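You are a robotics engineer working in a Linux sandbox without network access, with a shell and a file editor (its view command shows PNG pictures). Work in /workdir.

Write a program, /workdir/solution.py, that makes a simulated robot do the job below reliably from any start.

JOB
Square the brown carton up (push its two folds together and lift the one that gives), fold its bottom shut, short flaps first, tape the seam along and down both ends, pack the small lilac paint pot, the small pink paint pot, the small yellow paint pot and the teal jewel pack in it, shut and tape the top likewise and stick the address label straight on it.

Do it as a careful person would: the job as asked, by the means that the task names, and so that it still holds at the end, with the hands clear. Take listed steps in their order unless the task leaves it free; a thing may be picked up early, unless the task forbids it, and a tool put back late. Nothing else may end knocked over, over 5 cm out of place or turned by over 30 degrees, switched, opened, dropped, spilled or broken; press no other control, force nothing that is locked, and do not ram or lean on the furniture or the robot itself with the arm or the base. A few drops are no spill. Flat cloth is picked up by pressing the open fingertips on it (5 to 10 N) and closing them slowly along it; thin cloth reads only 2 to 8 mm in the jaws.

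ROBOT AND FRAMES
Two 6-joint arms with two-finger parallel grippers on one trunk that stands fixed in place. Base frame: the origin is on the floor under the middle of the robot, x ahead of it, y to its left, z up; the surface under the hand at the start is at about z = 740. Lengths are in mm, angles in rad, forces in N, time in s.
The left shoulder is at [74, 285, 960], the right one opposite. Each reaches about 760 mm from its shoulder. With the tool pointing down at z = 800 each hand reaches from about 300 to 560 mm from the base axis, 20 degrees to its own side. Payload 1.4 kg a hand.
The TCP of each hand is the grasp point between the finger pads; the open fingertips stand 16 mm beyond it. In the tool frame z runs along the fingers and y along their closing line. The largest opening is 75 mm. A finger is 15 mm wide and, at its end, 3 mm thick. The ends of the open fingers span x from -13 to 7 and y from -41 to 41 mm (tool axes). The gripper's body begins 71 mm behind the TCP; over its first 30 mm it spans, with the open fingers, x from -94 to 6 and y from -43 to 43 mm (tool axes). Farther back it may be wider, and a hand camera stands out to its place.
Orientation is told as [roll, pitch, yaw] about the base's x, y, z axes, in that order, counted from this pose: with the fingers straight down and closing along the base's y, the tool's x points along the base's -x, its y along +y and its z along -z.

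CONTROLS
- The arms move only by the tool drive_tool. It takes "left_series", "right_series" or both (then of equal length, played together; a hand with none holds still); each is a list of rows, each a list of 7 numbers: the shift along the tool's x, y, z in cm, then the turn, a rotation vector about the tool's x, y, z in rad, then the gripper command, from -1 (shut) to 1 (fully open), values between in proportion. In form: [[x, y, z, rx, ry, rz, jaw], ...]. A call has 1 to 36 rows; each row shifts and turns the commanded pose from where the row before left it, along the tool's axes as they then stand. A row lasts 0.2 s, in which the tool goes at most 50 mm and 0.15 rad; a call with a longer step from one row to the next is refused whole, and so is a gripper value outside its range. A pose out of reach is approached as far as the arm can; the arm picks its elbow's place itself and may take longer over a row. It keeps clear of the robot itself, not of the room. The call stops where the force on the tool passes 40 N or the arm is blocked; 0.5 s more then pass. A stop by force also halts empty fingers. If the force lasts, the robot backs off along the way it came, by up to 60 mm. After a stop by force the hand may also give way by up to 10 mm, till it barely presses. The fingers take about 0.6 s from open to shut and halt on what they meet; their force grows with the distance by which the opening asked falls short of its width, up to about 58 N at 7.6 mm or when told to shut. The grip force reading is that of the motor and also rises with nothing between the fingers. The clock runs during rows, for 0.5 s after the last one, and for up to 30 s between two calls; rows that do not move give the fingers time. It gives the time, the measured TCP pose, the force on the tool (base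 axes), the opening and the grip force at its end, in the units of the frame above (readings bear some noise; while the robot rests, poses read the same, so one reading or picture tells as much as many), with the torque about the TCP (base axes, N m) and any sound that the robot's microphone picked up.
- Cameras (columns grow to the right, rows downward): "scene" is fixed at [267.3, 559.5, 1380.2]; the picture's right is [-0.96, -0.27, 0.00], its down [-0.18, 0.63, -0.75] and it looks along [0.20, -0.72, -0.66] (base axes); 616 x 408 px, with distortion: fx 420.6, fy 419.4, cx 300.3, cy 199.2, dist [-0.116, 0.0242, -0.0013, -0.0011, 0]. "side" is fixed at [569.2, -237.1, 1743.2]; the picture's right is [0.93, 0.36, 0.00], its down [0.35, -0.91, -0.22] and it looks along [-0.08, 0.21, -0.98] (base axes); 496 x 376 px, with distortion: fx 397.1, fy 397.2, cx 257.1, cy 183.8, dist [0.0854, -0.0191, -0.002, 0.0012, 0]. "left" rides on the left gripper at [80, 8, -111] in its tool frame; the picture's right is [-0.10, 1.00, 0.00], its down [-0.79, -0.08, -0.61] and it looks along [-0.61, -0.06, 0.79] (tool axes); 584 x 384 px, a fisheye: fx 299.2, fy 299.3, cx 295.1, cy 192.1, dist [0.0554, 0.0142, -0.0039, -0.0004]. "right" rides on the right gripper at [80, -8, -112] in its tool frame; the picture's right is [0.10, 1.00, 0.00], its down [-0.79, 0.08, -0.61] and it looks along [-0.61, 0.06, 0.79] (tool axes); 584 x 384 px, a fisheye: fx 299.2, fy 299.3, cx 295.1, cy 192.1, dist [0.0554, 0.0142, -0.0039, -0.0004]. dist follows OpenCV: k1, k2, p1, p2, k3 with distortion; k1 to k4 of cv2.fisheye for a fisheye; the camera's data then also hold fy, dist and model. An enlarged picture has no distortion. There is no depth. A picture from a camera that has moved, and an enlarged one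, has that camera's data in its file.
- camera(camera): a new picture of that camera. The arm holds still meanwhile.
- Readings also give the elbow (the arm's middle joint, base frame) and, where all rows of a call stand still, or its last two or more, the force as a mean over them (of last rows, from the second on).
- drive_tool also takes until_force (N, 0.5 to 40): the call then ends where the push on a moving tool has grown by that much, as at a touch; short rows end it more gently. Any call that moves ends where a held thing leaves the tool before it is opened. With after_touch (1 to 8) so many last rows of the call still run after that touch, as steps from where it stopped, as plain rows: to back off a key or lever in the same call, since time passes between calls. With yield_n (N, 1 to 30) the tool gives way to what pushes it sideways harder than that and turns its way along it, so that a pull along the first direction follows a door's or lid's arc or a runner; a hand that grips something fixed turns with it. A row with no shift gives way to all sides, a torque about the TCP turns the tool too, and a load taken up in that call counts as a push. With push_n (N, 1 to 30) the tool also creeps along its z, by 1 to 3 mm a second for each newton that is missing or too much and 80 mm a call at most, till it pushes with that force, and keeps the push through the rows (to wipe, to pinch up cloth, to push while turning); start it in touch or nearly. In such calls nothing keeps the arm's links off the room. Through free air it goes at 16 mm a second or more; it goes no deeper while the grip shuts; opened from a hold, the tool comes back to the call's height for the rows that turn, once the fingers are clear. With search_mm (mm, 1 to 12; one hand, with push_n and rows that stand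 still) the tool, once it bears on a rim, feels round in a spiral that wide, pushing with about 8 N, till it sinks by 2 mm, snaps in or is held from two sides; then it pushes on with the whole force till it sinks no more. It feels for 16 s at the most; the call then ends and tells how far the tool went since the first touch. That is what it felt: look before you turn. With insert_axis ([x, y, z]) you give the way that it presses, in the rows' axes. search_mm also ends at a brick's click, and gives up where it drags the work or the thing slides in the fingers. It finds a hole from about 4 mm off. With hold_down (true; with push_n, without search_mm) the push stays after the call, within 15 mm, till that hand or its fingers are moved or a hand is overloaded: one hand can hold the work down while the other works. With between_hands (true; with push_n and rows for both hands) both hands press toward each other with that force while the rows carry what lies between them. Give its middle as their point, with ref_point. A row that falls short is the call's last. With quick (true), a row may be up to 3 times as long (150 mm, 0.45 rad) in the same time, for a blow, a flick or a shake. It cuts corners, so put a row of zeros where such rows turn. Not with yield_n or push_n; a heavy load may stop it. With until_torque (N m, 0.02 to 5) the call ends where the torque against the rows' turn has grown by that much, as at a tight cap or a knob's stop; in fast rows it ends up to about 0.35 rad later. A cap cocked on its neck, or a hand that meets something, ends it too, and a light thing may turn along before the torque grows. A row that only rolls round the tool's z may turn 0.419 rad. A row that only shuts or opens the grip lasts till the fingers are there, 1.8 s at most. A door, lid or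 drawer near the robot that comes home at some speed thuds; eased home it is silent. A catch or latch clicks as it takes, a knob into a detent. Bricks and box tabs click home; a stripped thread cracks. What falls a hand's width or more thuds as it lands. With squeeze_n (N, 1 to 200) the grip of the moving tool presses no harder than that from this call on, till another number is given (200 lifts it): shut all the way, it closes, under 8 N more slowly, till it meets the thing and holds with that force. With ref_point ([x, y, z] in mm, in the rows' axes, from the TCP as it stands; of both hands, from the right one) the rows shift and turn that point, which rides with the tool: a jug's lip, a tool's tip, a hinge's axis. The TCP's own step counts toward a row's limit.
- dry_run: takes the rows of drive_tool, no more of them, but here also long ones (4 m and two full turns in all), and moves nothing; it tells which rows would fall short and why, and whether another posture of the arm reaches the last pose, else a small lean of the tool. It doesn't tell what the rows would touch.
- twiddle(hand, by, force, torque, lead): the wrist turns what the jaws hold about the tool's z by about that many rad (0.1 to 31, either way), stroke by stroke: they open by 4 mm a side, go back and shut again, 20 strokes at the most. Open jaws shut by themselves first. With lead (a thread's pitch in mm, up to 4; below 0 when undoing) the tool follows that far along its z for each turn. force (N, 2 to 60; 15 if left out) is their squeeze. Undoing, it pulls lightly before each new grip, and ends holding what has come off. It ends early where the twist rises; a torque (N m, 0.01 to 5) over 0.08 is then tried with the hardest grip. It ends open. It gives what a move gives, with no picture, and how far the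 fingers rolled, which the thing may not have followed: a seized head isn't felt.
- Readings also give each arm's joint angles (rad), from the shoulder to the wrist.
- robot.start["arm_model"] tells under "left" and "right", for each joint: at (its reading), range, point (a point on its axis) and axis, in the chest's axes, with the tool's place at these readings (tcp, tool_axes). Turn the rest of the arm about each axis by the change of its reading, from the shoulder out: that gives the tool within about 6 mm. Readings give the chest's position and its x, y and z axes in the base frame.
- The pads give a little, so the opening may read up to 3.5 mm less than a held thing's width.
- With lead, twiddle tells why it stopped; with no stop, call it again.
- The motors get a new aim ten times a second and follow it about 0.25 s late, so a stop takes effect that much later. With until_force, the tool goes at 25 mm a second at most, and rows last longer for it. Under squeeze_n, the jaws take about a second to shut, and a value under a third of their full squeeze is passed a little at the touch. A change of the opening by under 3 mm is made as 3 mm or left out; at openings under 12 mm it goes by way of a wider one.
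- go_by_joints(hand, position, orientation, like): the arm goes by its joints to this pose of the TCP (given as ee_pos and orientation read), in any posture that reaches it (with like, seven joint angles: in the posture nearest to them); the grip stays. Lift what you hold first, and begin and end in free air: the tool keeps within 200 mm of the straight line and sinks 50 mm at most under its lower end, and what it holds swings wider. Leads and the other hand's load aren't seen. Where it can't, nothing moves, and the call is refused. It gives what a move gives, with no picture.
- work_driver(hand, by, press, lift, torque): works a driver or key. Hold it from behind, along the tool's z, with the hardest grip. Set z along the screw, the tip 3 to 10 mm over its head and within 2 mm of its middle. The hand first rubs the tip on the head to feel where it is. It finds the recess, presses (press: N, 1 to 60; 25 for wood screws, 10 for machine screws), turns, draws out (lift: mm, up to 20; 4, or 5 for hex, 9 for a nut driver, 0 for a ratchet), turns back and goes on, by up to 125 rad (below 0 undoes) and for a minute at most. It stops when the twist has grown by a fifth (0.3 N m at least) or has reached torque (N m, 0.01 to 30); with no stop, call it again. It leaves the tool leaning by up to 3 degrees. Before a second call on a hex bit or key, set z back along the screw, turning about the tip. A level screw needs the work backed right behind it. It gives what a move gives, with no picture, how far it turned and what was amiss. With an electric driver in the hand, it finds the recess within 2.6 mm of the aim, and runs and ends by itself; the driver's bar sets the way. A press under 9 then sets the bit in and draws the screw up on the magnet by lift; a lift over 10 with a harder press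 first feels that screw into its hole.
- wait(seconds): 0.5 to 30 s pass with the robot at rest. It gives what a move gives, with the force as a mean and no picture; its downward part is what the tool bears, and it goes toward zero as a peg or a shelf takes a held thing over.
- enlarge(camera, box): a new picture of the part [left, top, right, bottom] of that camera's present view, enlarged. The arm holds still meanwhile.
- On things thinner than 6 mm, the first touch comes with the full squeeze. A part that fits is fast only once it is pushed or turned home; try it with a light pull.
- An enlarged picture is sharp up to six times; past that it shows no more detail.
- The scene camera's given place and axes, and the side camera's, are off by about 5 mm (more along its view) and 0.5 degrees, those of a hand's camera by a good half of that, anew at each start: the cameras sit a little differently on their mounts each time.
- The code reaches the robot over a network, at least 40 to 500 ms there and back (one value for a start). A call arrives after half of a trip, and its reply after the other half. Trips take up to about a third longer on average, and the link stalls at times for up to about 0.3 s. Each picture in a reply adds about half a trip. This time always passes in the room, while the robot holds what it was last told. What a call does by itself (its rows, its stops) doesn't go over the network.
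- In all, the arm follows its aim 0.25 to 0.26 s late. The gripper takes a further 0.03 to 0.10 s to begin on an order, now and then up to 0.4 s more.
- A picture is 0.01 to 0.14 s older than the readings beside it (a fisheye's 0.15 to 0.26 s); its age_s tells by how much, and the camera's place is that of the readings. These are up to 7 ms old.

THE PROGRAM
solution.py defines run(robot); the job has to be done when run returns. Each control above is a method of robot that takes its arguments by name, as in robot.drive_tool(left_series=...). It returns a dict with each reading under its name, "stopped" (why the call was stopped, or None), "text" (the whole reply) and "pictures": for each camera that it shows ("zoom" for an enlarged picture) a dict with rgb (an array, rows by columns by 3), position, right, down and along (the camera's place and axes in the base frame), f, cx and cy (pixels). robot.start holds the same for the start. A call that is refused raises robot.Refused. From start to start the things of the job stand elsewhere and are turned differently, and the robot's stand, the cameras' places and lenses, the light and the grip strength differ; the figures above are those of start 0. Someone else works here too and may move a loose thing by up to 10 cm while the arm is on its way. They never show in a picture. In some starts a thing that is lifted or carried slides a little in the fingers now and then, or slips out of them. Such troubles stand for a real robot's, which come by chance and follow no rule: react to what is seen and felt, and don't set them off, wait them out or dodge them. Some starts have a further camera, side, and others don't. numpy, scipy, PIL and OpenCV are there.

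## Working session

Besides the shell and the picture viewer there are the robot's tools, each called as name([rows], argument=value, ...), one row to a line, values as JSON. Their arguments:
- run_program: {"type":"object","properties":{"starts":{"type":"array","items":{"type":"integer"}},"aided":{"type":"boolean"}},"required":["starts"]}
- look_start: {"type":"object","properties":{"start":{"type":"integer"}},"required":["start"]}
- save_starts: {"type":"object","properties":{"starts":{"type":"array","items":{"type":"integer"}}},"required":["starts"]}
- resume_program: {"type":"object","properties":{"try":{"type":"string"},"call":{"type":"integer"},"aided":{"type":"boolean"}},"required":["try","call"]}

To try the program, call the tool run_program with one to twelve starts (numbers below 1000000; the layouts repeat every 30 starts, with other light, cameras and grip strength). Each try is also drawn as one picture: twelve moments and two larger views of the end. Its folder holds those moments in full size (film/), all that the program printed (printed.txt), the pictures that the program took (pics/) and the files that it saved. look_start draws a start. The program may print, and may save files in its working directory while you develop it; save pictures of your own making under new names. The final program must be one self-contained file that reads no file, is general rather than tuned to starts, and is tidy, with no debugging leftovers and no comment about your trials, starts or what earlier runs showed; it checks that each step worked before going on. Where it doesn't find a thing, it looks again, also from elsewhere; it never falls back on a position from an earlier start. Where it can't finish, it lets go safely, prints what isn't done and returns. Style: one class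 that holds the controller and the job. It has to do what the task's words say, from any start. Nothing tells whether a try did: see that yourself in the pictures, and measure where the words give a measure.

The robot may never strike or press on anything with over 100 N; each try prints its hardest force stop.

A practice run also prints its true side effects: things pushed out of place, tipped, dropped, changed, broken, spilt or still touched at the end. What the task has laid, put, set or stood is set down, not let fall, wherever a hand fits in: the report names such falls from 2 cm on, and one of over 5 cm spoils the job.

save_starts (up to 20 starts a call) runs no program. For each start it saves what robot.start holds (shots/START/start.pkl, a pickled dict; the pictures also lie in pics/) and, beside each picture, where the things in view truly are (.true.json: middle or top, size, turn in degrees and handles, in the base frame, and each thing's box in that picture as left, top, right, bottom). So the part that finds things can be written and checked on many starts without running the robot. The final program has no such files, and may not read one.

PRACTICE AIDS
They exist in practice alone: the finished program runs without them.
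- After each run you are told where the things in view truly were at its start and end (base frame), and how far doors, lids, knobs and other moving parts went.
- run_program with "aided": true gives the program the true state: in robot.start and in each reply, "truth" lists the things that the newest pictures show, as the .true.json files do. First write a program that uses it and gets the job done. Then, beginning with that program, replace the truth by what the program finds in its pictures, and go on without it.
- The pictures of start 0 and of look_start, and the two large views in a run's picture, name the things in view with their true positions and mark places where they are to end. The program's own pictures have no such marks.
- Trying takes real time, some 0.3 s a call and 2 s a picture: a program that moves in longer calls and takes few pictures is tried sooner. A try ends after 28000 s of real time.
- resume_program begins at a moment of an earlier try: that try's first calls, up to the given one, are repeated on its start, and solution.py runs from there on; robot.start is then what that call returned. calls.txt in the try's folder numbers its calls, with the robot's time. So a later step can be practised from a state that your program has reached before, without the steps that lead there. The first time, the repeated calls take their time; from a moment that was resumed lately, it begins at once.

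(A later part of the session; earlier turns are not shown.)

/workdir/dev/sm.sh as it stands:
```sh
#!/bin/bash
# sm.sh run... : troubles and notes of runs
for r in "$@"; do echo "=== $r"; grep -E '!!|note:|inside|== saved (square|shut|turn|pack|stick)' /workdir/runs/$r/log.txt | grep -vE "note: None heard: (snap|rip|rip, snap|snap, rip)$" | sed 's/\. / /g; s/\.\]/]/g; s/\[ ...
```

run_program(starts=[60,61,62,93,64,65,66,67,68,71,73,76], aided=true)

```text
start 60: the program ran to its end; ended at 1418 s after 967 calls; force stops 0; side effects: none; picture: runs/102_start60/film.png
truly, at the start (base frame, mm): small lilac paint pot middle [462.0, -262.0, 759.0], turned 104.0 degrees; brown carton inside top [407.0, 101.0, 818.0], turned -92.0 degrees; small pink paint pot middle [363.0, -410.0, 759.0], turned 37.0 degrees; small yellow paint pot middle [531.0, -185.0, 759.0], turned -12.0 degrees; teal jewel pack middle [364.0, -325.0, 753.0], turned -93.0 degrees; address label middle [574.0, -289.0, 815.0], turned -91.0 degrees; brown carton back bottom flap middle [358.0, -47.0, 751.0], turned to 0.0 degrees (shut 90.0, open 0.0); brown carton front bottom flap middle [363.0, 102.0, 742.0], turned to 0.0 degrees (shut 90.0, open 0.0); brown carton left bottom flap middle [368.0, 137.0, 748.0], turned to 0.0 degrees (shut 90.0, open 0.0); brown carton right bottom flap middle [361.0, -83.0, 744.0], turned to -0.0 degrees (shut 90.0, open 0.0); brown carton back wall middle [447.0, -50.0, 751.0], turned to 178.0 degrees (shut 90.0, open 0.0); brown carton left wall middle [453.0, 135.0, 748.0], turned to 2.0 degrees (shut 90.0, open 0.0); brown carton right wall middle [446.0, -86.0, 744.0], turned to 2.0 degrees (shut 90.0, open 0.0); label feeder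 middle [600.0, -289.0, 777.0], turned -91.0 degrees; brown carton back top flap middle [536.0, -53.0, 751.0], turned to 0.0 degrees (shut 90.0, open 0.0); brown carton front top flap middle [541.0, 96.0, 742.0], turned to 0.0 degrees (shut 90.0, open 0.0)
truly, at the end (base frame, mm): brown carton middle [432.0, -49.0, 792.0], turned -155.0 degrees; address label middle [410.0, -1.0, 845.0], turned -64.0 degrees; red tape gun middle [475.0, 322.0, 769.0], turned 7.0 degrees; brown carton back wall middle [364.0, 89.0, 792.0], turned to 91.6 degrees (shut 90.0, open 0.0); brown carton back top flap middle [380.0, 54.0, 843.0], turned to 90.3 degrees (shut 90.0, open 0.0); brown carton right wall middle [296.0, -27.0, 792.0], turned to 88.4 degrees (shut 90.0, open 0.0); brown carton right top flap middle [331.0, -10.0, 839.0], turned to 90.4 degrees (shut 90.0, open 0.0)
truly, parts that move: brown carton back bottom flap turns from 90 (shut) to 0 (open) degrees: 0 at the start, -0.9 to 90.4 on the way, 90 at the end; brown carton front bottom flap turns from 90 (shut) to 0 (open) degrees: 0 at the start, -1 to 90.5 on the way, 90 at the end; brown carton left bottom flap turns from 90 (shut) to 0 (open) degrees: 0 at the start, 0 to 165.6 on the way, 89.7 at the end; brown carton right bottom flap turns from 90 (shut) to 0 (open) degrees: -0 at the start, -0 to 164.4 on the way, 89.7 at the end; brown carton back wall turns from 90 (shut) to 0 (open) degrees: 178 at the start, 45 to 178 on the way, 91.6 at the end; brown carton left wall turns from 90 (shut) to 0 (open) degrees: 2 at the start, 2 to 135 on the way, 88.4 at the end; brown carton right wall turns from 90 (shut) to 0 (open) degrees: 2 at the start, 2 to 135 on the way, 88.4 at the end; brown carton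 back top flap turns from 90 (shut) to 0 (open) degrees: 0 at the start, -0.8 to 90.4 on the way, 90.3 at the end
The parcel is packed, taped and labelled.

start 61: the program ran to its end; ended at 1743 s after 929 calls; force stops 0; side effects: none; picture: runs/102_start61/film.png
truly, at the start (base frame, mm): brown carton middle [515.0, 31.0, 742.0], turned -119.0 degrees; small lilac paint pot middle [593.0, -219.0, 759.0], turned 5.0 degrees; brown carton inside top [476.0, 52.0, 818.0], turned -119.0 degrees; small pink paint pot middle [360.0, -230.0, 759.0], turned -63.0 degrees; small yellow paint pot middle [394.0, -416.0, 759.0], turned 32.0 degrees; teal jewel pack middle [297.0, -333.0, 753.0], turned 39.0 degrees; address label middle [562.0, -359.0, 815.0], turned -59.0 degrees; brown carton back bottom flap middle [365.0, -58.0, 751.0], turned to 0.0 degrees (shut 90.0, open 0.0); brown carton right bottom flap middle [352.0, -91.0, 744.0], turned to -0.0 degrees (shut 90.0, open 0.0); brown carton right wall middle [426.0, -132.0, 744.0], turned to 2.0 degrees (shut 90.0, open 0.0); brown carton front bottom flap middle [437.0, 73.0, 742.0], turned to 0.0 degrees (shut 90.0, open 0.0); brown carton back wall middle [443.0, -101.0, 751.0], turned to 178.0 degrees (shut 90.0, open 0.0); brown carton left bottom flap middle [458.0, 102.0, 748.0], turned to 0.0 degrees (shut 90.0, open 0.0); brown carton right top flap middle [501.0, -172.0, 744.0], turned to -0.0 degrees (shut 90.0, open 0.0); brown carton back top flap middle [521.0, -143.0, 751.0], turned to 0.0 degrees (shut 90.0, open 0.0); brown carton left wall middle [532.0, 61.0, 748.0], turned to 2.0 degrees (shut 90.0, open 0.0)
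truly, at the end (base frame, mm): brown carton middle [408.0, -91.0, 792.0], turned -167.0 degrees; address label middle [402.0, -46.0, 845.0], turned -76.0 degrees; red tape gun middle [392.0, 267.0, 769.0], turned 14.0 degrees; brown carton right top flap middle [316.0, -32.0, 836.0], turned to 94.9 degrees (shut 90.0, open 0.0); brown carton right wall middle [279.0, -42.0, 792.0], turned to 88.3 degrees (shut 90.0, open 0.0); brown carton front top flap middle [399.0, -53.0, 843.0], turned to 90.5 degrees (shut 90.0, open 0.0); brown carton back wall middle [368.0, 58.0, 792.0], turned to 91.7 degrees (shut 90.0, open 0.0); brown carton back top flap middle [377.0, 21.0, 843.0], turned to 90.4 degrees (shut 90.0, open 0.0); label feeder middle [584.0, -346.0, 777.0], turned -59.0 degrees; folded teal t-shirt middle [563.0, 495.0, 771.0], turned -89.0 degrees
truly, parts that move: brown carton back bottom flap turns from 90 (shut) to 0 (open) degrees: 0 at the start, -1.6 to 90.5 on the way, 90 at the end; brown carton right bottom flap turns from 90 (shut) to 0 (open) degrees: -0 at the start, -0 to 163.8 on the way, 89.8 at the end; brown carton right wall turns from 90 (shut) to 0 (open) degrees: 2 at the start, 2 to 135 on the way, 88.3 at the end; brown carton front bottom flap turns from 90 (shut) to 0 (open) degrees: 0 at the start, -1.5 to 90.6 on the way, 90 at the end; brown carton back wall turns from 90 (shut) to 0 (open) degrees: 178 at the start, 45 to 178 on the way, 91.7 at the end; brown carton left bottom flap turns from 90 (shut) to 0 (open) degrees: 0 at the start, 0 to 166.1 on the way, 89.7 at the end; brown carton right top flap turns from 90 (shut) to 0 (open) degrees: -0 at the start, -0.5 to 165.7 on the way, 94.9 at the end; brown carton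 back top flap turns from 90 (shut) to 0 (open) degrees: 0 at the start, -1.7 to 90.9 on the way, 90.4 at the end
The parcel is packed, taped and labelled.

start 62: the program ran to its end; ended at 1703 s after 989 calls; force stops 0; side effects: none; picture: runs/102_start62/film.png
truly, at the start (base frame, mm): brown carton middle [393.0, 5.0, 742.0], turned -90.0 degrees; small lilac paint pot middle [235.0, -481.0, 759.0], turned 37.0 degrees; brown carton inside top [348.0, 5.0, 818.0], turned -90.0 degrees; small pink paint pot middle [315.0, -387.0, 759.0], turned 103.0 degrees; small yellow paint pot middle [335.0, -298.0, 759.0], turned -67.0 degrees; teal jewel pack middle [221.0, -327.0, 753.0], turned -42.0 degrees; address label middle [417.0, -423.0, 815.0], turned -96.0 degrees; brown carton left bottom flap middle [308.0, 40.0, 748.0], turned to 0.0 degrees (shut 90.0, open 0.0); brown carton front bottom flap middle [304.0, 5.0, 742.0], turned to 0.0 degrees (shut 90.0, open 0.0); brown carton left wall middle [393.0, 40.0, 748.0], turned to 2.0 degrees (shut 90.0, open 0.0); brown carton back bottom flap middle [304.0, -145.0, 751.0], turned to 0.0 degrees (shut 90.0, open 0.0); brown carton back wall middle [393.0, -145.0, 751.0], turned to 178.0 degrees (shut 90.0, open 0.0); brown carton right bottom flap middle [308.0, -180.0, 744.0], turned to -0.0 degrees (shut 90.0, open 0.0); label feeder middle [442.0, -425.0, 777.0], turned -96.0 degrees; brown carton left top flap middle [478.0, 40.0, 748.0], turned to 0.0 degrees (shut 90.0, open 0.0); brown carton front top flap middle [482.0, 5.0, 742.0], turned to 0.0 degrees (shut 90.0, open 0.0)
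truly, at the end (base frame, mm): brown carton middle [415.0, -84.0, 792.0], turned -152.0 degrees; address label middle [392.0, -41.0, 845.0], turned -62.0 degrees; label feeder middle [442.0, -425.0, 777.0], turned -96.0 degrees; red tape gun middle [360.0, 212.0, 769.0], turned 7.0 degrees; brown carton right top flap middle [311.0, -51.0, 838.0], turned to 91.1 degrees (shut 90.0, open 0.0); folded teal t-shirt middle [513.0, 446.0, 771.0], turned -89.0 degrees; brown carton right wall middle [278.0, -70.0, 792.0], turned to 88.3 degrees (shut 90.0, open 0.0); folded teal t-shirt middle [523.0, 450.0, 750.0], turned -91.0 degrees; brown carton back wall middle [339.0, 50.0, 792.0], turned to 91.7 degrees (shut 90.0, open 0.0); brown carton front top flap middle [397.0, -50.0, 843.0], turned to 90.4 degrees (shut 90.0, open 0.0); brown carton back top flap middle [357.0, 16.0, 843.0], turned to 90.3 degrees (shut 90.0, open 0.0)
truly, parts that move: brown carton left bottom flap turns from 90 (shut) to 0 (open) degrees: 0 at the start, 0 to 166.1 on the way, 89.7 at the end; brown carton front bottom flap turns from 90 (shut) to 0 (open) degrees: 0 at the start, -1.2 to 90.5 on the way, 90 at the end; brown carton left wall turns from 90 (shut) to 0 (open) degrees: 2 at the start, 2 to 135 on the way, 88.3 at the end; brown carton back bottom flap turns from 90 (shut) to 0 (open) degrees: 0 at the start, -1.5 to 90.4 on the way, 90 at the end; brown carton back wall turns from 90 (shut) to 0 (open) degrees: 178 at the start, 45 to 178 on the way, 91.7 at the end; brown carton right bottom flap turns from 90 (shut) to 0 (open) degrees: -0 at the start, -0 to 159.6 on the way, 89.7 at the end; brown carton left top flap turns from 90 (shut) to 0 (open) degrees: 0 at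 the start, -1.4 to 167.7 on the way, 95.3 at the end; brown carton front top flap turns from 90 (shut) to 0 (open) degrees: 0 at the start, 0 to 90.5 on the way, 90.4 at the end
The parcel is packed, taped and labelled.

start 93: the program ran to its end; ended at 1542 s after 989 calls; force stops 0; side effects: none; picture: runs/102_start93/film.png
truly, at the start (base frame, mm): brown carton middle [462.0, 19.0, 742.0], turned -74.0 degrees; small lilac paint pot middle [311.0, -366.0, 759.0], turned -4.0 degrees; brown carton inside top [419.0, 6.0, 818.0], turned -74.0 degrees; small pink paint pot middle [309.0, -106.0, 759.0], turned 124.0 degrees; small yellow paint pot middle [409.0, -323.0, 759.0], turned -69.0 degrees; teal jewel pack middle [489.0, -413.0, 753.0], turned 106.0 degrees; address label middle [599.0, -373.0, 815.0], turned -57.0 degrees; brown carton left bottom flap middle [371.0, 29.0, 748.0], turned to 0.0 degrees (shut 90.0, open 0.0); brown carton front bottom flap middle [377.0, -6.0, 742.0], turned to 0.0 degrees (shut 90.0, open 0.0); brown carton left wall middle [452.0, 52.0, 748.0], turned to 2.0 degrees (shut 90.0, open 0.0); brown carton right bottom flap middle [431.0, -183.0, 744.0], turned to -0.0 degrees (shut 90.0, open 0.0); brown carton back bottom flap middle [418.0, -150.0, 751.0], turned to 0.0 degrees (shut 90.0, open 0.0); brown carton back wall middle [503.0, -126.0, 751.0], turned to 178.0 degrees (shut 90.0, open 0.0); brown carton left top flap middle [534.0, 76.0, 748.0], turned to 0.0 degrees (shut 90.0, open 0.0); brown carton front top flap middle [547.0, 43.0, 742.0], turned to 0.0 degrees (shut 90.0, open 0.0); label feeder middle [621.0, -359.0, 777.0], turned -57.0 degrees
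truly, at the end (base frame, mm): brown carton middle [580.0, -49.0, 792.0], turned -94.0 degrees; small lilac paint pot middle [546.0, -89.0, 766.0], turned -76.0 degrees; brown carton inside top [503.0, -44.0, 748.0], turned -94.0 degrees; small pink paint pot middle [469.0, -24.0, 765.0], turned -177.0 degrees; small yellow paint pot middle [469.0, -72.0, 765.0], turned -148.0 degrees; teal jewel pack middle [542.0, -17.0, 760.0], turned -92.0 degrees; address label middle [599.0, -373.0, 815.0], turned -57.0 degrees; red tape gun middle [500.0, 277.0, 769.0], turned 12.0 degrees; brown carton back top flap middle [427.0, -44.0, 881.0], turned to 0.9 degrees (shut 90.0, open 0.0); brown carton right top flap middle [497.0, -121.0, 845.0], turned to 81.2 degrees (shut 90.0, open 0.0); brown carton right wall middle [496.0, -158.0, 792.0], turned to 88.1 degrees (shut 90.0, open 0.0)
truly, parts that move: brown carton left bottom flap turns from 90 (shut) to 0 (open) degrees: 0 at the start, 0 to 167.2 on the way, 89.7 at the end; brown carton front bottom flap turns from 90 (shut) to 0 (open) degrees: 0 at the start, -0.2 to 90.5 on the way, 90 at the end; brown carton left wall turns from 90 (shut) to 0 (open) degrees: 2 at the start, 2 to 135 on the way, 88.1 at the end; brown carton right bottom flap turns from 90 (shut) to 0 (open) degrees: -0 at the start, -0 to 166.3 on the way, 89.7 at the end; brown carton back bottom flap turns from 90 (shut) to 0 (open) degrees: 0 at the start, 0 to 90.4 on the way, 90 at the end; brown carton back wall turns from 90 (shut) to 0 (open) degrees: 178 at the start, 45 to 178 on the way, 91.9 at the end; brown carton left top flap turns from 90 (shut) to 0 (open) degrees: 0 at the start, -1.4 to 167.3 on the way, 102 at the end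; brown carton front top flap turns from 90 (shut) to 0 (open) degrees: 0 at the start, -0.4 to 6.7 on the way, 0.9 at the end
Trying to shut and tape the top: the short flaps do not go down
Trying to shut and tape the top: the short flaps do not go down
Trying to shut and tape the top: the short flaps do not go down
Not done: shut and tape the top, stick the label on

start 64: the program ran to its end; ended at 941 s after 614 calls; force stops 0; side effects: none; picture: runs/102_start64/film.png
truly, at the start (base frame, mm): brown carton middle [438.0, 133.0, 742.0], turned -25.0 degrees; small lilac paint pot middle [756.0, -102.0, 759.0], turned -118.0 degrees; brown carton inside top [419.0, 93.0, 818.0], turned -25.0 degrees; small pink paint pot middle [520.0, -124.0, 759.0], turned -40.0 degrees; small yellow paint pot middle [607.0, -240.0, 759.0], turned 138.0 degrees; teal jewel pack middle [704.0, -155.0, 753.0], turned 127.0 degrees; address label middle [768.0, 24.0, 815.0], turned -61.0 degrees; brown carton left bottom flap middle [370.0, 71.0, 748.0], turned to 0.0 degrees (shut 90.0, open 0.0); brown carton left wall middle [406.0, 148.0, 748.0], turned to 2.0 degrees (shut 90.0, open 0.0); brown carton front bottom flap middle [400.0, 53.0, 742.0], turned to 0.0 degrees (shut 90.0, open 0.0); brown carton left top flap middle [442.0, 225.0, 748.0], turned to 0.0 degrees (shut 90.0, open 0.0); brown carton back bottom flap middle [535.0, -11.0, 751.0], turned to 0.0 degrees (shut 90.0, open 0.0); brown carton front top flap middle [476.0, 213.0, 742.0], turned to 0.0 degrees (shut 90.0, open 0.0); red tape gun middle [272.0, 377.0, 769.0], turned 57.0 degrees; brown carton back wall middle [573.0, 69.0, 751.0], turned to 178.0 degrees (shut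 90.0, open 0.0); brown carton back top flap middle [611.0, 150.0, 751.0], turned to 0.0 degrees (shut 90.0, open 0.0)
truly, at the end (base frame, mm): brown carton middle [410.0, 124.0, 854.0], turned -52.0 degrees; small lilac paint pot middle [756.0, -102.0, 759.0], turned -118.0 degrees; brown carton inside top [492.0, 91.0, 852.0], turned -52.0 degrees; small pink paint pot middle [611.0, -157.0, 759.0], turned -138.0 degrees; small yellow paint pot middle [607.0, -240.0, 759.0], turned 138.0 degrees; teal jewel pack middle [704.0, -155.0, 753.0], turned 127.0 degrees; address label middle [768.0, 24.0, 815.0], turned -61.0 degrees; red tape gun middle [266.0, 378.0, 769.0], turned 56.0 degrees; folded teal t-shirt middle [189.0, 607.0, 771.0], turned -44.0 degrees; folded teal t-shirt middle [193.0, 617.0, 750.0], turned -46.0 degrees; brown carton front top flap middle [340.0, 68.0, 854.0], turned to 0.1 degrees (shut 90.0, open 0.0); brown carton front bottom flap middle [473.0, 125.0, 853.0], turned to 90.7 degrees (shut 90.0, open 0.0); brown carton right wall middle [459.0, 61.0, 965.0], turned to 88.6 degrees (shut 90.0, open 0.0); brown carton right bottom flap middle [493.0, 89.0, 927.0], turned to 94.4 degrees (shut 90.0, open 0.0); brown carton right top flap middle [392.0, 9.0, 965.0], turned to 0.1 degrees (shut 90.0, open 0.0); brown carton back top flap middle [435.0, -52.0, 853.0], turned to 0.9 degrees (shut 90.0, open 0.0)
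truly, parts that move: brown carton left bottom flap turns from 90 (shut) to 0 (open) degrees: 0 at the start, 0 to 166.2 on the way, 98.4 at the end; brown carton left wall turns from 90 (shut) to 0 (open) degrees: 2 at the start, 2 to 135 on the way, 88.6 at the end; brown carton front bottom flap turns from 90 (shut) to 0 (open) degrees: 0 at the start, -0.8 to 90.8 on the way, 90.7 at the end; brown carton left top flap turns from 90 (shut) to 0 (open) degrees: 0 at the start, 0 to 1 on the way, 1 at the end; brown carton back bottom flap turns from 90 (shut) to 0 (open) degrees: 0 at the start, 0 to 90.6 on the way, 90.5 at the end; brown carton front top flap turns from 90 (shut) to 0 (open) degrees: 0 at the start, -4.9 to 2.9 on the way, 0.1 at the end; brown carton back wall turns from 90 (shut) to 0 (open) degrees: 178 at the start, 45 to 178 on the way, 91.4 at the end; brown carton back top flap turns from 90 (shut) to 0 (open) degrees: 0 at the start, 0 to 7.5 on the way, 0.9 at the end
Taping once more: the tape does not stick all along
Trying to turn the carton over: the carton is not to be seen
Trying to turn the carton over: the carton is not to be seen
Trying to turn the carton over: the carton is not to be seen
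Not done: turn the carton over, pack the goods, shut and tape the top, stick the label on

start 65: the program ran to its end; ended at 1441 s after 965 calls; force stops 0; side effects: none; picture: runs/102_start65/film.png
truly, at the start (base frame, mm): brown carton middle [497.0, 46.0, 742.0], turned -98.0 degrees; small lilac paint pot middle [520.0, -411.0, 759.0], turned -120.0 degrees; brown carton inside top [453.0, 53.0, 818.0], turned -98.0 degrees; small pink paint pot middle [468.0, -244.0, 759.0], turned -13.0 degrees; small yellow paint pot middle [339.0, -269.0, 759.0], turned -89.0 degrees; teal jewel pack middle [257.0, -114.0, 753.0], turned 6.0 degrees; address label middle [554.0, -297.0, 815.0], turned -83.0 degrees; brown carton left bottom flap middle [418.0, 93.0, 748.0], turned to 0.0 degrees (shut 90.0, open 0.0); brown carton front bottom flap middle [409.0, 59.0, 742.0], turned to 0.0 degrees (shut 90.0, open 0.0); brown carton right bottom flap middle [386.0, -124.0, 744.0], turned to -0.0 degrees (shut 90.0, open 0.0); brown carton left wall middle [502.0, 81.0, 748.0], turned to 2.0 degrees (shut 90.0, open 0.0); brown carton back bottom flap middle [387.0, -89.0, 751.0], turned to 0.0 degrees (shut 90.0, open 0.0); brown carton right wall middle [470.0, -137.0, 744.0], turned to 2.0 degrees (shut 90.0, open 0.0); brown carton back wall middle [475.0, -102.0, 751.0], turned to 178.0 degrees (shut 90.0, open 0.0); label feeder middle [580.0, -294.0, 777.0], turned -83.0 degrees; brown carton back top flap middle [563.0, -115.0, 751.0], turned to 0.0 degrees (shut 90.0, open 0.0)
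truly, at the end (base frame, mm): brown carton middle [423.0, -74.0, 792.0], turned -164.0 degrees; address label middle [413.0, -26.0, 845.0], turned -73.0 degrees; red tape gun middle [487.0, 323.0, 769.0], turned 6.0 degrees; brown carton back wall middle [374.0, 71.0, 792.0], turned to 92.2 degrees (shut 90.0, open 0.0); brown carton right top flap middle [327.0, -21.0, 837.0], turned to 93.9 degrees (shut 90.0, open 0.0); brown carton right wall middle [291.0, -33.0, 792.0], turned to 87.8 degrees (shut 90.0, open 0.0); brown carton back top flap middle [385.0, 35.0, 843.0], turned to 90.3 degrees (shut 90.0, open 0.0); brown carton front top flap middle [412.0, -38.0, 843.0], turned to 90.3 degrees (shut 90.0, open 0.0); label feeder middle [580.0, -294.0, 777.0], turned -83.0 degrees
truly, parts that move: brown carton left bottom flap turns from 90 (shut) to 0 (open) degrees: 0 at the start, 0 to 165.2 on the way, 89.7 at the end; brown carton front bottom flap turns from 90 (shut) to 0 (open) degrees: 0 at the start, 0 to 90.5 on the way, 90 at the end; brown carton right bottom flap turns from 90 (shut) to 0 (open) degrees: -0 at the start, -0 to 159.7 on the way, 89.7 at the end; brown carton left wall turns from 90 (shut) to 0 (open) degrees: 2 at the start, 2 to 135 on the way, 87.8 at the end; brown carton back bottom flap turns from 90 (shut) to 0 (open) degrees: 0 at the start, 0 to 90.3 on the way, 90 at the end; brown carton right wall turns from 90 (shut) to 0 (open) degrees: 2 at the start, 2 to 135 on the way, 87.8 at the end; brown carton back wall turns from 90 (shut) to 0 (open) degrees: 178 at the start, 45 to 178 on the way, 92.2 at the end; brown carton back top flap turns from 90 (shut) to 0 (open) degrees: 0 at the start, -2 to 90.5 on the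 way, 90.3 at the end
The parcel is packed, taped and labelled.

start 66: the program ran to its end; ended at 1491 s after 1010 calls; force stops 0; side effects: none; picture: runs/102_start66/film.png
truly, at the start (base frame, mm): brown carton middle [415.0, 189.0, 742.0], turned -31.0 degrees; small lilac paint pot middle [619.0, -125.0, 759.0], turned 147.0 degrees; brown carton inside top [392.0, 151.0, 818.0], turned -31.0 degrees; small pink paint pot middle [710.0, -63.0, 759.0], turned 49.0 degrees; small yellow paint pot middle [661.0, -215.0, 759.0], turned -105.0 degrees; teal jewel pack middle [533.0, -152.0, 753.0], turned 50.0 degrees; address label middle [735.0, 49.0, 815.0], turned -63.0 degrees; brown carton left bottom flap middle [341.0, 134.0, 748.0], turned to 0.0 degrees (shut 90.0, open 0.0); brown carton front bottom flap middle [370.0, 113.0, 742.0], turned to 0.0 degrees (shut 90.0, open 0.0); brown carton left wall middle [385.0, 207.0, 748.0], turned to 2.0 degrees (shut 90.0, open 0.0); brown carton left top flap middle [428.0, 280.0, 748.0], turned to 0.0 degrees (shut 90.0, open 0.0); brown carton back bottom flap middle [498.0, 36.0, 751.0], turned to 0.0 degrees (shut 90.0, open 0.0); brown carton front top flap middle [461.0, 265.0, 742.0], turned to 0.0 degrees (shut 90.0, open 0.0); brown carton back wall middle [544.0, 112.0, 751.0], turned to 178.0 degrees (shut 90.0, open 0.0); red tape gun middle [274.0, 373.0, 769.0], turned 53.0 degrees; brown carton back top flap middle [589.0, 189.0, 751.0], turned to 0.0 degrees (shut 90.0, open 0.0)
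truly, at the end (base frame, mm): brown carton middle [450.0, -26.0, 792.0], turned -150.0 degrees; address label middle [430.0, 18.0, 845.0], turned -59.0 degrees; red tape gun middle [274.0, 372.0, 769.0], turned 50.0 degrees; folded teal t-shirt middle [189.0, 607.0, 771.0], turned -44.0 degrees; folded teal t-shirt middle [193.0, 617.0, 750.0], turned -46.0 degrees; brown carton back wall middle [367.0, 104.0, 792.0], turned to 92.4 degrees (shut 90.0, open 0.0); brown carton back top flap middle [386.0, 71.0, 843.0], turned to 90.3 degrees (shut 90.0, open 0.0); brown carton right wall middle [312.0, -18.0, 792.0], turned to 87.6 degrees (shut 90.0, open 0.0); brown carton right top flap middle [344.0, 3.0, 839.0], turned to 90.4 degrees (shut 90.0, open 0.0); brown carton left top flap middle [473.0, 75.0, 836.0], turned to 94.1 degrees (shut 90.0, open 0.0)
truly, parts that move: brown carton left bottom flap turns from 90 (shut) to 0 (open) degrees: 0 at the start, -0.1 to 159 on the way, 89.7 at the end; brown carton front bottom flap turns from 90 (shut) to 0 (open) degrees: 0 at the start, -2 to 90.4 on the way, 90 at the end; brown carton left wall turns from 90 (shut) to 0 (open) degrees: 2 at the start, 2 to 135 on the way, 87.6 at the end; brown carton left top flap turns from 90 (shut) to 0 (open) degrees: 0 at the start, -0.9 to 167.7 on the way, 94.1 at the end; brown carton back bottom flap turns from 90 (shut) to 0 (open) degrees: 0 at the start, -1.4 to 90.4 on the way, 90 at the end; brown carton front top flap turns from 90 (shut) to 0 (open) degrees: 0 at the start, -0.1 to 90.5 on the way, 90.3 at the end; brown carton back wall turns from 90 (shut) to 0 (open) degrees: 178 at the start, 45 to 178 on the way, 92.4 at the end; brown carton back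 top flap turns from 90 (shut) to 0 (open) degrees: 0 at the start, -1 to 90.4 on the way, 90.3 at the end
The parcel is packed, taped and labelled.

start 67: the program ran to its end; ended at 673 s after 336 calls; force stops 1, the hardest at 40 N; side effects: class gun is still touched; picture: runs/102_start67/film.png
truly, at the start (base frame, mm): brown carton middle [493.0, 55.0, 742.0], turned -90.0 degrees; small lilac paint pot middle [398.0, -348.0, 759.0], turned 105.0 degrees; brown carton inside top [448.0, 55.0, 818.0], turned -90.0 degrees; small pink paint pot middle [651.0, -298.0, 759.0], turned -106.0 degrees; small yellow paint pot middle [520.0, -483.0, 759.0], turned -19.0 degrees; teal jewel pack middle [346.0, -465.0, 753.0], turned 157.0 degrees; address label middle [510.0, -283.0, 815.0], turned -84.0 degrees; brown carton front bottom flap middle [404.0, 55.0, 742.0], turned to 0.0 degrees (shut 90.0, open 0.0); brown carton left bottom flap middle [408.0, 90.0, 748.0], turned to 0.0 degrees (shut 90.0, open 0.0); brown carton back bottom flap middle [404.0, -95.0, 751.0], turned to 0.0 degrees (shut 90.0, open 0.0); brown carton left wall middle [493.0, 90.0, 748.0], turned to 2.0 degrees (shut 90.0, open 0.0); label feeder middle [536.0, -281.0, 777.0], turned -84.0 degrees; brown carton back wall middle [493.0, -95.0, 751.0], turned to 178.0 degrees (shut 90.0, open 0.0); brown carton left top flap middle [578.0, 90.0, 748.0], turned to 0.0 degrees (shut 90.0, open 0.0); brown carton front top flap middle [582.0, 55.0, 742.0], turned to 0.0 degrees (shut 90.0, open 0.0); brown carton back top flap middle [582.0, -95.0, 751.0], turned to 0.0 degrees (shut 90.0, open 0.0)
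truly, at the end (base frame, mm): brown carton middle [382.0, 65.0, 866.0], turned -159.0 degrees; small lilac paint pot middle [398.0, -348.0, 759.0], turned 105.0 degrees; small pink paint pot middle [651.0, -298.0, 759.0], turned -106.0 degrees; small yellow paint pot middle [520.0, -483.0, 759.0], turned -19.0 degrees; teal jewel pack middle [346.0, -465.0, 753.0], turned 157.0 degrees; address label middle [510.0, -283.0, 815.0], turned -84.0 degrees; red tape gun middle [281.0, -55.0, 1130.0], turned -134.0 degrees; brown carton front bottom flap middle [392.0, 36.0, 940.0], turned to 53.4 degrees (shut 90.0, open 0.0); brown carton back bottom flap middle [427.0, -50.0, 941.0], turned to 52.0 degrees (shut 90.0, open 0.0); brown carton right bottom flap middle [341.0, -32.0, 910.0], turned to 94.8 degrees (shut 90.0, open 0.0); brown carton left bottom flap middle [479.0, 19.0, 910.0], turned to 94.6 degrees (shut 90.0, open 0.0); brown carton right wall middle [305.0, -46.0, 866.0], turned to 90.8 degrees (shut 90.0, open 0.0); brown carton back wall middle [438.0, -78.0, 866.0], turned to 89.2 degrees (shut 90.0, open 0.0); brown carton left wall middle [515.0, 33.0, 866.0], turned to 90.8 degrees (shut 90.0, open 0.0); brown carton front top flap middle [382.0, 64.0, 778.0], turned to 1.1 degrees (shut 90.0, open 0.0); brown carton right top flap middle [305.0, -46.0, 782.0], turned to -0.0 degrees (shut 90.0, open 0.0)
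truly, parts that move: brown carton front bottom flap turns from 90 (shut) to 0 (open) degrees: 0 at the start, -1.2 to 90.6 on the way, 53.4 at the end; brown carton left bottom flap turns from 90 (shut) to 0 (open) degrees: 0 at the start, 0 to 164.8 on the way, 94.6 at the end; brown carton back bottom flap turns from 90 (shut) to 0 (open) degrees: 0 at the start, -1.5 to 88.6 on the way, 52 at the end; brown carton left wall turns from 90 (shut) to 0 (open) degrees: 2 at the start, 2 to 135 on the way, 90.8 at the end; brown carton back wall turns from 90 (shut) to 0 (open) degrees: 178 at the start, 45 to 178 on the way, 89.2 at the end; brown carton left top flap turns from 90 (shut) to 0 (open) degrees: 0 at the start, 0 to 1.2 on the way, 1.1 at the end; brown carton front top flap turns from 90 (shut) to 0 (open) degrees: 0 at the start, -4 to 3 on the way, 1.1 at the end; brown carton back top flap turns from 90 (shut) to 0 (open) degrees: 0 at the start, 0 to 1.3 on the way, 1 at the end
Taping once more: the tape gun is held up
Trying to shut and tape the bottom: the right hand has run into something
Trying to shut and tape the bottom: the right hand has run into something
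Trying to shut and tape the bottom: the right hand has run into something
Trying to put the tape gun back: the right hand has run into something
Trying to put the tape gun back: the right hand has run into something
Trying to put the tape gun back: the right hand has run into something
Trying to take the hands clear: the right hand has run into something
Trying to take the hands clear: the right hand has run into something
Trying to take the hands clear: the right hand has run into something
Not done: shut and tape the bottom, turn the carton over, pack the goods, shut and tape the top, stick the label on, put the tape gun back

start 68: the program ran to its end; ended at 1479 s after 915 calls; force stops 0; side effects: none; picture: runs/102_start68/film.png
truly, at the start (base frame, mm): brown carton middle [425.0, 34.0, 742.0], turned -79.0 degrees; small lilac paint pot middle [389.0, -259.0, 759.0], turned 164.0 degrees; brown carton inside top [382.0, 25.0, 818.0], turned -79.0 degrees; small pink paint pot middle [260.0, -297.0, 759.0], turned 79.0 degrees; small yellow paint pot middle [266.0, -145.0, 759.0], turned -57.0 degrees; teal jewel pack middle [436.0, -356.0, 753.0], turned 71.0 degrees; address label middle [537.0, -324.0, 815.0], turned -97.0 degrees; brown carton left bottom flap middle [335.0, 52.0, 748.0], turned to 0.0 degrees (shut 90.0, open 0.0); brown carton front bottom flap middle [338.0, 16.0, 742.0], turned to 0.0 degrees (shut 90.0, open 0.0); brown carton left wall middle [419.0, 68.0, 748.0], turned to 2.0 degrees (shut 90.0, open 0.0); brown carton back bottom flap middle [367.0, -131.0, 751.0], turned to 0.0 degrees (shut 90.0, open 0.0); brown carton back wall middle [455.0, -113.0, 751.0], turned to 178.0 degrees (shut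 90.0, open 0.0); brown carton left top flap middle [502.0, 85.0, 748.0], turned to 0.0 degrees (shut 90.0, open 0.0); brown carton front top flap middle [513.0, 51.0, 742.0], turned to 0.0 degrees (shut 90.0, open 0.0); brown carton back top flap middle [542.0, -96.0, 751.0], turned to 0.0 degrees (shut 90.0, open 0.0); label feeder middle [563.0, -327.0, 777.0], turned -97.0 degrees
truly, at the end (base frame, mm): brown carton middle [418.0, -69.0, 792.0], turned -163.0 degrees; address label middle [402.0, -21.0, 845.0], turned -73.0 degrees; red tape gun middle [436.0, 317.0, 769.0], turned 8.0 degrees; brown carton right top flap middle [323.0, -17.0, 838.0], turned to 91.3 degrees (shut 90.0, open 0.0); brown carton back wall middle [370.0, 77.0, 792.0], turned to 91.7 degrees (shut 90.0, open 0.0); brown carton right wall middle [287.0, -28.0, 792.0], turned to 88.3 degrees (shut 90.0, open 0.0); brown carton back top flap middle [381.0, 40.0, 843.0], turned to 90.3 degrees (shut 90.0, open 0.0); brown carton front top flap middle [407.0, -33.0, 843.0], turned to 90.2 degrees (shut 90.0, open 0.0); label feeder middle [563.0, -327.0, 777.0], turned -97.0 degrees
truly, parts that move: brown carton left bottom flap turns from 90 (shut) to 0 (open) degrees: 0 at the start, 0 to 166.2 on the way, 89.7 at the end; brown carton front bottom flap turns from 90 (shut) to 0 (open) degrees: 0 at the start, -0.4 to 90.5 on the way, 90 at the end; brown carton left wall turns from 90 (shut) to 0 (open) degrees: 2 at the start, 2 to 135 on the way, 88.3 at the end; brown carton back bottom flap turns from 90 (shut) to 0 (open) degrees: 0 at the start, 0 to 90.5 on the way, 90 at the end; brown carton back wall turns from 90 (shut) to 0 (open) degrees: 178 at the start, 45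 to 178 on the way, 91.7 at the end; brown carton left top flap turns from 90 (shut) to 0 (open) degrees: 0 at the start, -0.8 to 149.1 on the way, 90 at the end; brown carton front top flap turns from 90 (shut) to 0 (open) degrees: 0 at the start, -0.9 to 90.3 on the way, 90.2 at the end; brown carton back top flap turns from 90 (shut) to 0 (open) degrees: 0 at the start, -1.3 to 90.4 on the way, 90.3 at the end
The parcel is packed, taped and labelled.

start 71: the program ran to its end; ended at 1834 s after 1028 calls; force stops 0; side effects: none; picture: runs/102_start71/film.png
truly, at the start (base frame, mm): brown carton middle [382.0, 15.0, 742.0], turned -53.0 degrees; small lilac paint pot middle [276.0, -183.0, 759.0], turned -1.0 degrees; brown carton inside top [346.0, -12.0, 818.0], turned -53.0 degrees; small pink paint pot middle [287.0, -400.0, 759.0], turned -91.0 degrees; small yellow paint pot middle [436.0, -459.0, 759.0], turned -169.0 degrees; teal jewel pack middle [400.0, -367.0, 753.0], turned -2.0 degrees; address label middle [539.0, -335.0, 815.0], turned -99.0 degrees; brown carton left bottom flap middle [293.0, -8.0, 748.0], turned to 0.0 degrees (shut 90.0, open 0.0); brown carton front bottom flap middle [311.0, -39.0, 742.0], turned to 0.0 degrees (shut 90.0, open 0.0); brown carton left wall middle [361.0, 43.0, 748.0], turned to 2.0 degrees (shut 90.0, open 0.0); brown carton back bottom flap middle [401.0, -158.0, 751.0], turned to 0.0 degrees (shut 90.0, open 0.0); brown carton back wall middle [472.0, -105.0, 751.0], turned to 178.0 degrees (shut 90.0, open 0.0); brown carton left top flap middle [429.0, 94.0, 748.0], turned to 0.0 degrees (shut 90.0, open 0.0); brown carton front top flap middle [453.0, 68.0, 742.0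], turned to 0.0 degrees (shut 90.0, open 0.0); label feeder middle [565.0, -339.0, 777.0], turned -99.0 degrees; brown carton back top flap middle [543.0, -52.0, 751.0], turned to 0.0 degrees (shut 90.0, open 0.0)
truly, at the end (base frame, mm): brown carton middle [580.0, 25.0, 792.0], turned -85.0 degrees; small lilac paint pot middle [466.0, -33.0, 766.0], turned -111.0 degrees; brown carton inside top [504.0, 18.0, 748.0], turned -85.0 degrees; small pink paint pot middle [541.0, -4.0, 765.0], turned -149.0 degrees; small yellow paint pot middle [534.0, 42.0, 765.0], turned -77.0 degrees; teal jewel pack middle [466.0, 43.0, 760.0], turned 101.0 degrees; address label middle [539.0, -335.0, 815.0], turned -99.0 degrees; red tape gun middle [428.0, 275.0, 769.0], turned 9.0 degrees; label feeder middle [565.0, -339.0, 777.0], turned -99.0 degrees; brown carton left wall middle [494.0, 127.0, 792.0], turned to 88.3 degrees (shut 90.0, open 0.0); folded teal t-shirt middle [563.0, 495.0, 771.0], turned -89.0 degrees; brown carton left top flap middle [499.0, 90.0, 831.0], turned to 101.9 degrees (shut 90.0, open 0.0)
truly, parts that move: brown carton left bottom flap turns from 90 (shut) to 0 (open) degrees: 0 at the start, 0 to 165.3 on the way, 89.7 at the end; brown carton front bottom flap turns from 90 (shut) to 0 (open) degrees: 0 at the start, -1.5 to 90.6 on the way, 90 at the end; brown carton left wall turns from 90 (shut) to 0 (open) degrees: 2 at the start, 2 to 135 on the way, 88.3 at the end; brown carton back bottom flap turns from 90 (shut) to 0 (open) degrees: 0 at the start, -1.7 to 90.5 on the way, 90 at the end; brown carton back wall turns from 90 (shut) to 0 (open) degrees: 178 at the start, 45 to 178 on the way, 91.7 at the end; brown carton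 left top flap turns from 90 (shut) to 0 (open) degrees: 0 at the start, 0 to 167.1 on the way, 101.9 at the end; brown carton front top flap turns from 90 (shut) to 0 (open) degrees: 0 at the start, -3.5 to 2.2 on the way, 0.3 at the end; brown carton back top flap turns from 90 (shut) to 0 (open) degrees: 0 at the start, 0 to 8.2 on the way, 1 at the end
Trying to shut and tape the top: the short flaps do not go down
Trying to shut and tape the top: the short flaps do not go down
Trying to shut and tape the top: the short flaps do not go down
Not done: shut and tape the top, stick the label on

start 73: the program ran to its end; ended at 1441 s after 908 calls; force stops 0; side effects: none; picture: runs/102_start73/film.png
truly, at the start (base frame, mm): brown carton middle [493.0, 96.0, 742.0], turned -119.0 degrees; small lilac paint pot middle [339.0, -236.0, 759.0], turned 139.0 degrees; brown carton inside top [454.0, 118.0, 818.0], turned -119.0 degrees; small pink paint pot middle [615.0, -149.0, 759.0], turned 144.0 degrees; small yellow paint pot middle [430.0, -349.0, 759.0], turned -16.0 degrees; teal jewel pack middle [346.0, -377.0, 753.0], turned -134.0 degrees; address label middle [599.0, -273.0, 815.0], turned -93.0 degrees; brown carton back bottom flap middle [342.0, 9.0, 751.0], turned to 0.0 degrees (shut 90.0, open 0.0); brown carton right bottom flap middle [328.0, -23.0, 744.0], turned to -0.0 degrees (shut 90.0, open 0.0); brown carton back wall middle [420.0, -34.0, 751.0], turned to 178.0 degrees (shut 90.0, open 0.0); brown carton front bottom flap middle [416.0, 140.0, 742.0], turned to 0.0 degrees (shut 90.0, open 0.0); brown carton right wall middle [402.0, -65.0, 744.0], turned to 2.0 degrees (shut 90.0, open 0.0); brown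 carton left bottom flap middle [437.0, 169.0, 748.0], turned to 0.0 degrees (shut 90.0, open 0.0); brown carton left wall middle [511.0, 127.0, 748.0], turned to 2.0 degrees (shut 90.0, open 0.0); brown carton back top flap middle [497.0, -78.0, 751.0], turned to 0.0 degrees (shut 90.0, open 0.0); brown carton front top flap middle [571.0, 53.0, 742.0], turned to 0.0 degrees (shut 90.0, open 0.0)
truly, at the end (base frame, mm): brown carton middle [426.0, -60.0, 792.0], turned -158.0 degrees; address label middle [407.0, -18.0, 845.0], turned -67.0 degrees; red tape gun middle [483.0, 312.0, 769.0], turned 6.0 degrees; brown carton back wall middle [365.0, 81.0, 792.0], turned to 91.6 degrees (shut 90.0, open 0.0); brown carton back top flap middle [379.0, 46.0, 843.0], turned to 90.2 degrees (shut 90.0, open 0.0); brown carton right top flap middle [327.0, -16.0, 839.0], turned to 90.0 degrees (shut 90.0, open 0.0); brown carton right wall middle [292.0, -31.0, 792.0], turned to 88.4 degrees (shut 90.0, open 0.0); brown carton front top flap middle [412.0, -24.0, 843.0], turned to 90.3 degrees (shut 90.0, open 0.0)
truly, parts that move: brown carton back bottom flap turns from 90 (shut) to 0 (open) degrees: 0 at the start, -0.6 to 90.5 on the way, 90 at the end; brown carton right bottom flap turns from 90 (shut) to 0 (open) degrees: -0 at the start, -0 to 166 on the way, 89.7 at the end; brown carton back wall turns from 90 (shut) to 0 (open) degrees: 178 at the start, 45 to 178 on the way, 91.6 at the end; brown carton front bottom flap turns from 90 (shut) to 0 (open) degrees: 0 at the start, -1 to 90.4 on the way, 90 at the end; brown carton right wall turns from 90 (shut) to 0 (open) degrees: 2 at the start, 2 to 135 on the way, 88.4 at the end; brown carton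 left bottom flap turns from 90 (shut) to 0 (open) degrees: 0 at the start, 0 to 161.8 on the way, 89.7 at the end; brown carton left wall turns from 90 (shut) to 0 (open) degrees: 2 at the start, 2 to 135 on the way, 88.4 at the end; brown carton back top flap turns from 90 (shut) to 0 (open) degrees: 0 at the start, -1.3 to 90.4 on the way, 90.2 at the end
The parcel is packed, taped and labelled.

start 76: the program ran to its end; ended at 1418 s after 989 calls; force stops 0; side effects: none; picture: runs/102_start76/film.png
truly, at the start (base frame, mm): brown carton middle [507.0, 48.0, 742.0], turned -112.0 degrees; small lilac paint pot middle [494.0, -273.0, 759.0], turned -89.0 degrees; brown carton inside top [466.0, 65.0, 818.0], turned -112.0 degrees; small pink paint pot middle [413.0, -282.0, 759.0], turned 114.0 degrees; small yellow paint pot middle [321.0, -279.0, 759.0], turned 173.0 degrees; teal jewel pack middle [357.0, -395.0, 753.0], turned -139.0 degrees; address label middle [591.0, -257.0, 815.0], turned -85.0 degrees; brown carton back bottom flap middle [369.0, -57.0, 751.0], turned to 0.0 degrees (shut 90.0, open 0.0); brown carton right bottom flap middle [359.0, -91.0, 744.0], turned to -0.0 degrees (shut 90.0, open 0.0); brown carton right wall middle [437.0, -123.0, 744.0], turned to 2.0 degrees (shut 90.0, open 0.0); brown carton front bottom flap middle [425.0, 82.0, 742.0], turned to 0.0 degrees (shut 90.0, open 0.0); brown carton back wall middle [451.0, -91.0, 751.0], turned to 178.0 degrees (shut 90.0, open 0.0); brown carton left bottom flap middle [442.0, 113.0, 748.0], turned to 0.0 degrees (shut 90.0, open 0.0); brown carton back top flap middle [533.0, -124.0, 751.0], turned to 0.0 degrees (shut 90.0, open 0.0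); brown carton left wall middle [521.0, 81.0, 748.0], turned to 2.0 degrees (shut 90.0, open 0.0); label feeder middle [617.0, -255.0, 777.0], turned -85.0 degrees
truly, at the end (base frame, mm): brown carton middle [414.0, -65.0, 792.0], turned -158.0 degrees; address label middle [396.0, -23.0, 845.0], turned -68.0 degrees; red tape gun middle [479.0, 313.0, 769.0], turned 9.0 degrees; brown carton back wall middle [354.0, 76.0, 792.0], turned to 91.3 degrees (shut 90.0, open 0.0); brown carton back top flap middle [368.0, 41.0, 843.0], turned to 90.3 degrees (shut 90.0, open 0.0); brown carton right top flap middle [315.0, -21.0, 839.0], turned to 90.6 degrees (shut 90.0, open 0.0); brown carton right wall middle [280.0, -36.0, 792.0], turned to 88.7 degrees (shut 90.0, open 0.0); brown carton front top flap middle [400.0, -30.0, 843.0], turned to 90.4 degrees (shut 90.0, open 0.0)
truly, parts that move: brown carton back bottom flap turns from 90 (shut) to 0 (open) degrees: 0 at the start, -1.5 to 90.4 on the way, 90 at the end; brown carton right bottom flap turns from 90 (shut) to 0 (open) degrees: -0 at the start, -0 to 167.9 on the way, 89.7 at the end; brown carton right wall turns from 90 (shut) to 0 (open) degrees: 2 at the start, 2 to 135 on the way, 88.7 at the end; brown carton front bottom flap turns from 90 (shut) to 0 (open) degrees: 0 at the start, -2.1 to 90.5 on the way, 90 at the end; brown carton back wall turns from 90 (shut) to 0 (open) degrees: 178 at the start, 45 to 178 on the way, 91.3 at the end; brown carton left bottom flap turns from 90 (shut) to 0 (open) degrees: 0 at the start, 0 to 165.2 on the way, 89.7 at the end; brown carton back top flap turns from 90 (shut) to 0 (open) degrees: 0 at the start, -1.2 to 90.4 on the way, 90.3 at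 the end; brown carton left wall turns from 90 (shut) to 0 (open) degrees: 2 at the start, 2 to 135 on the way, 88.7 at the end
The parcel is packed, taped and labelled.
```

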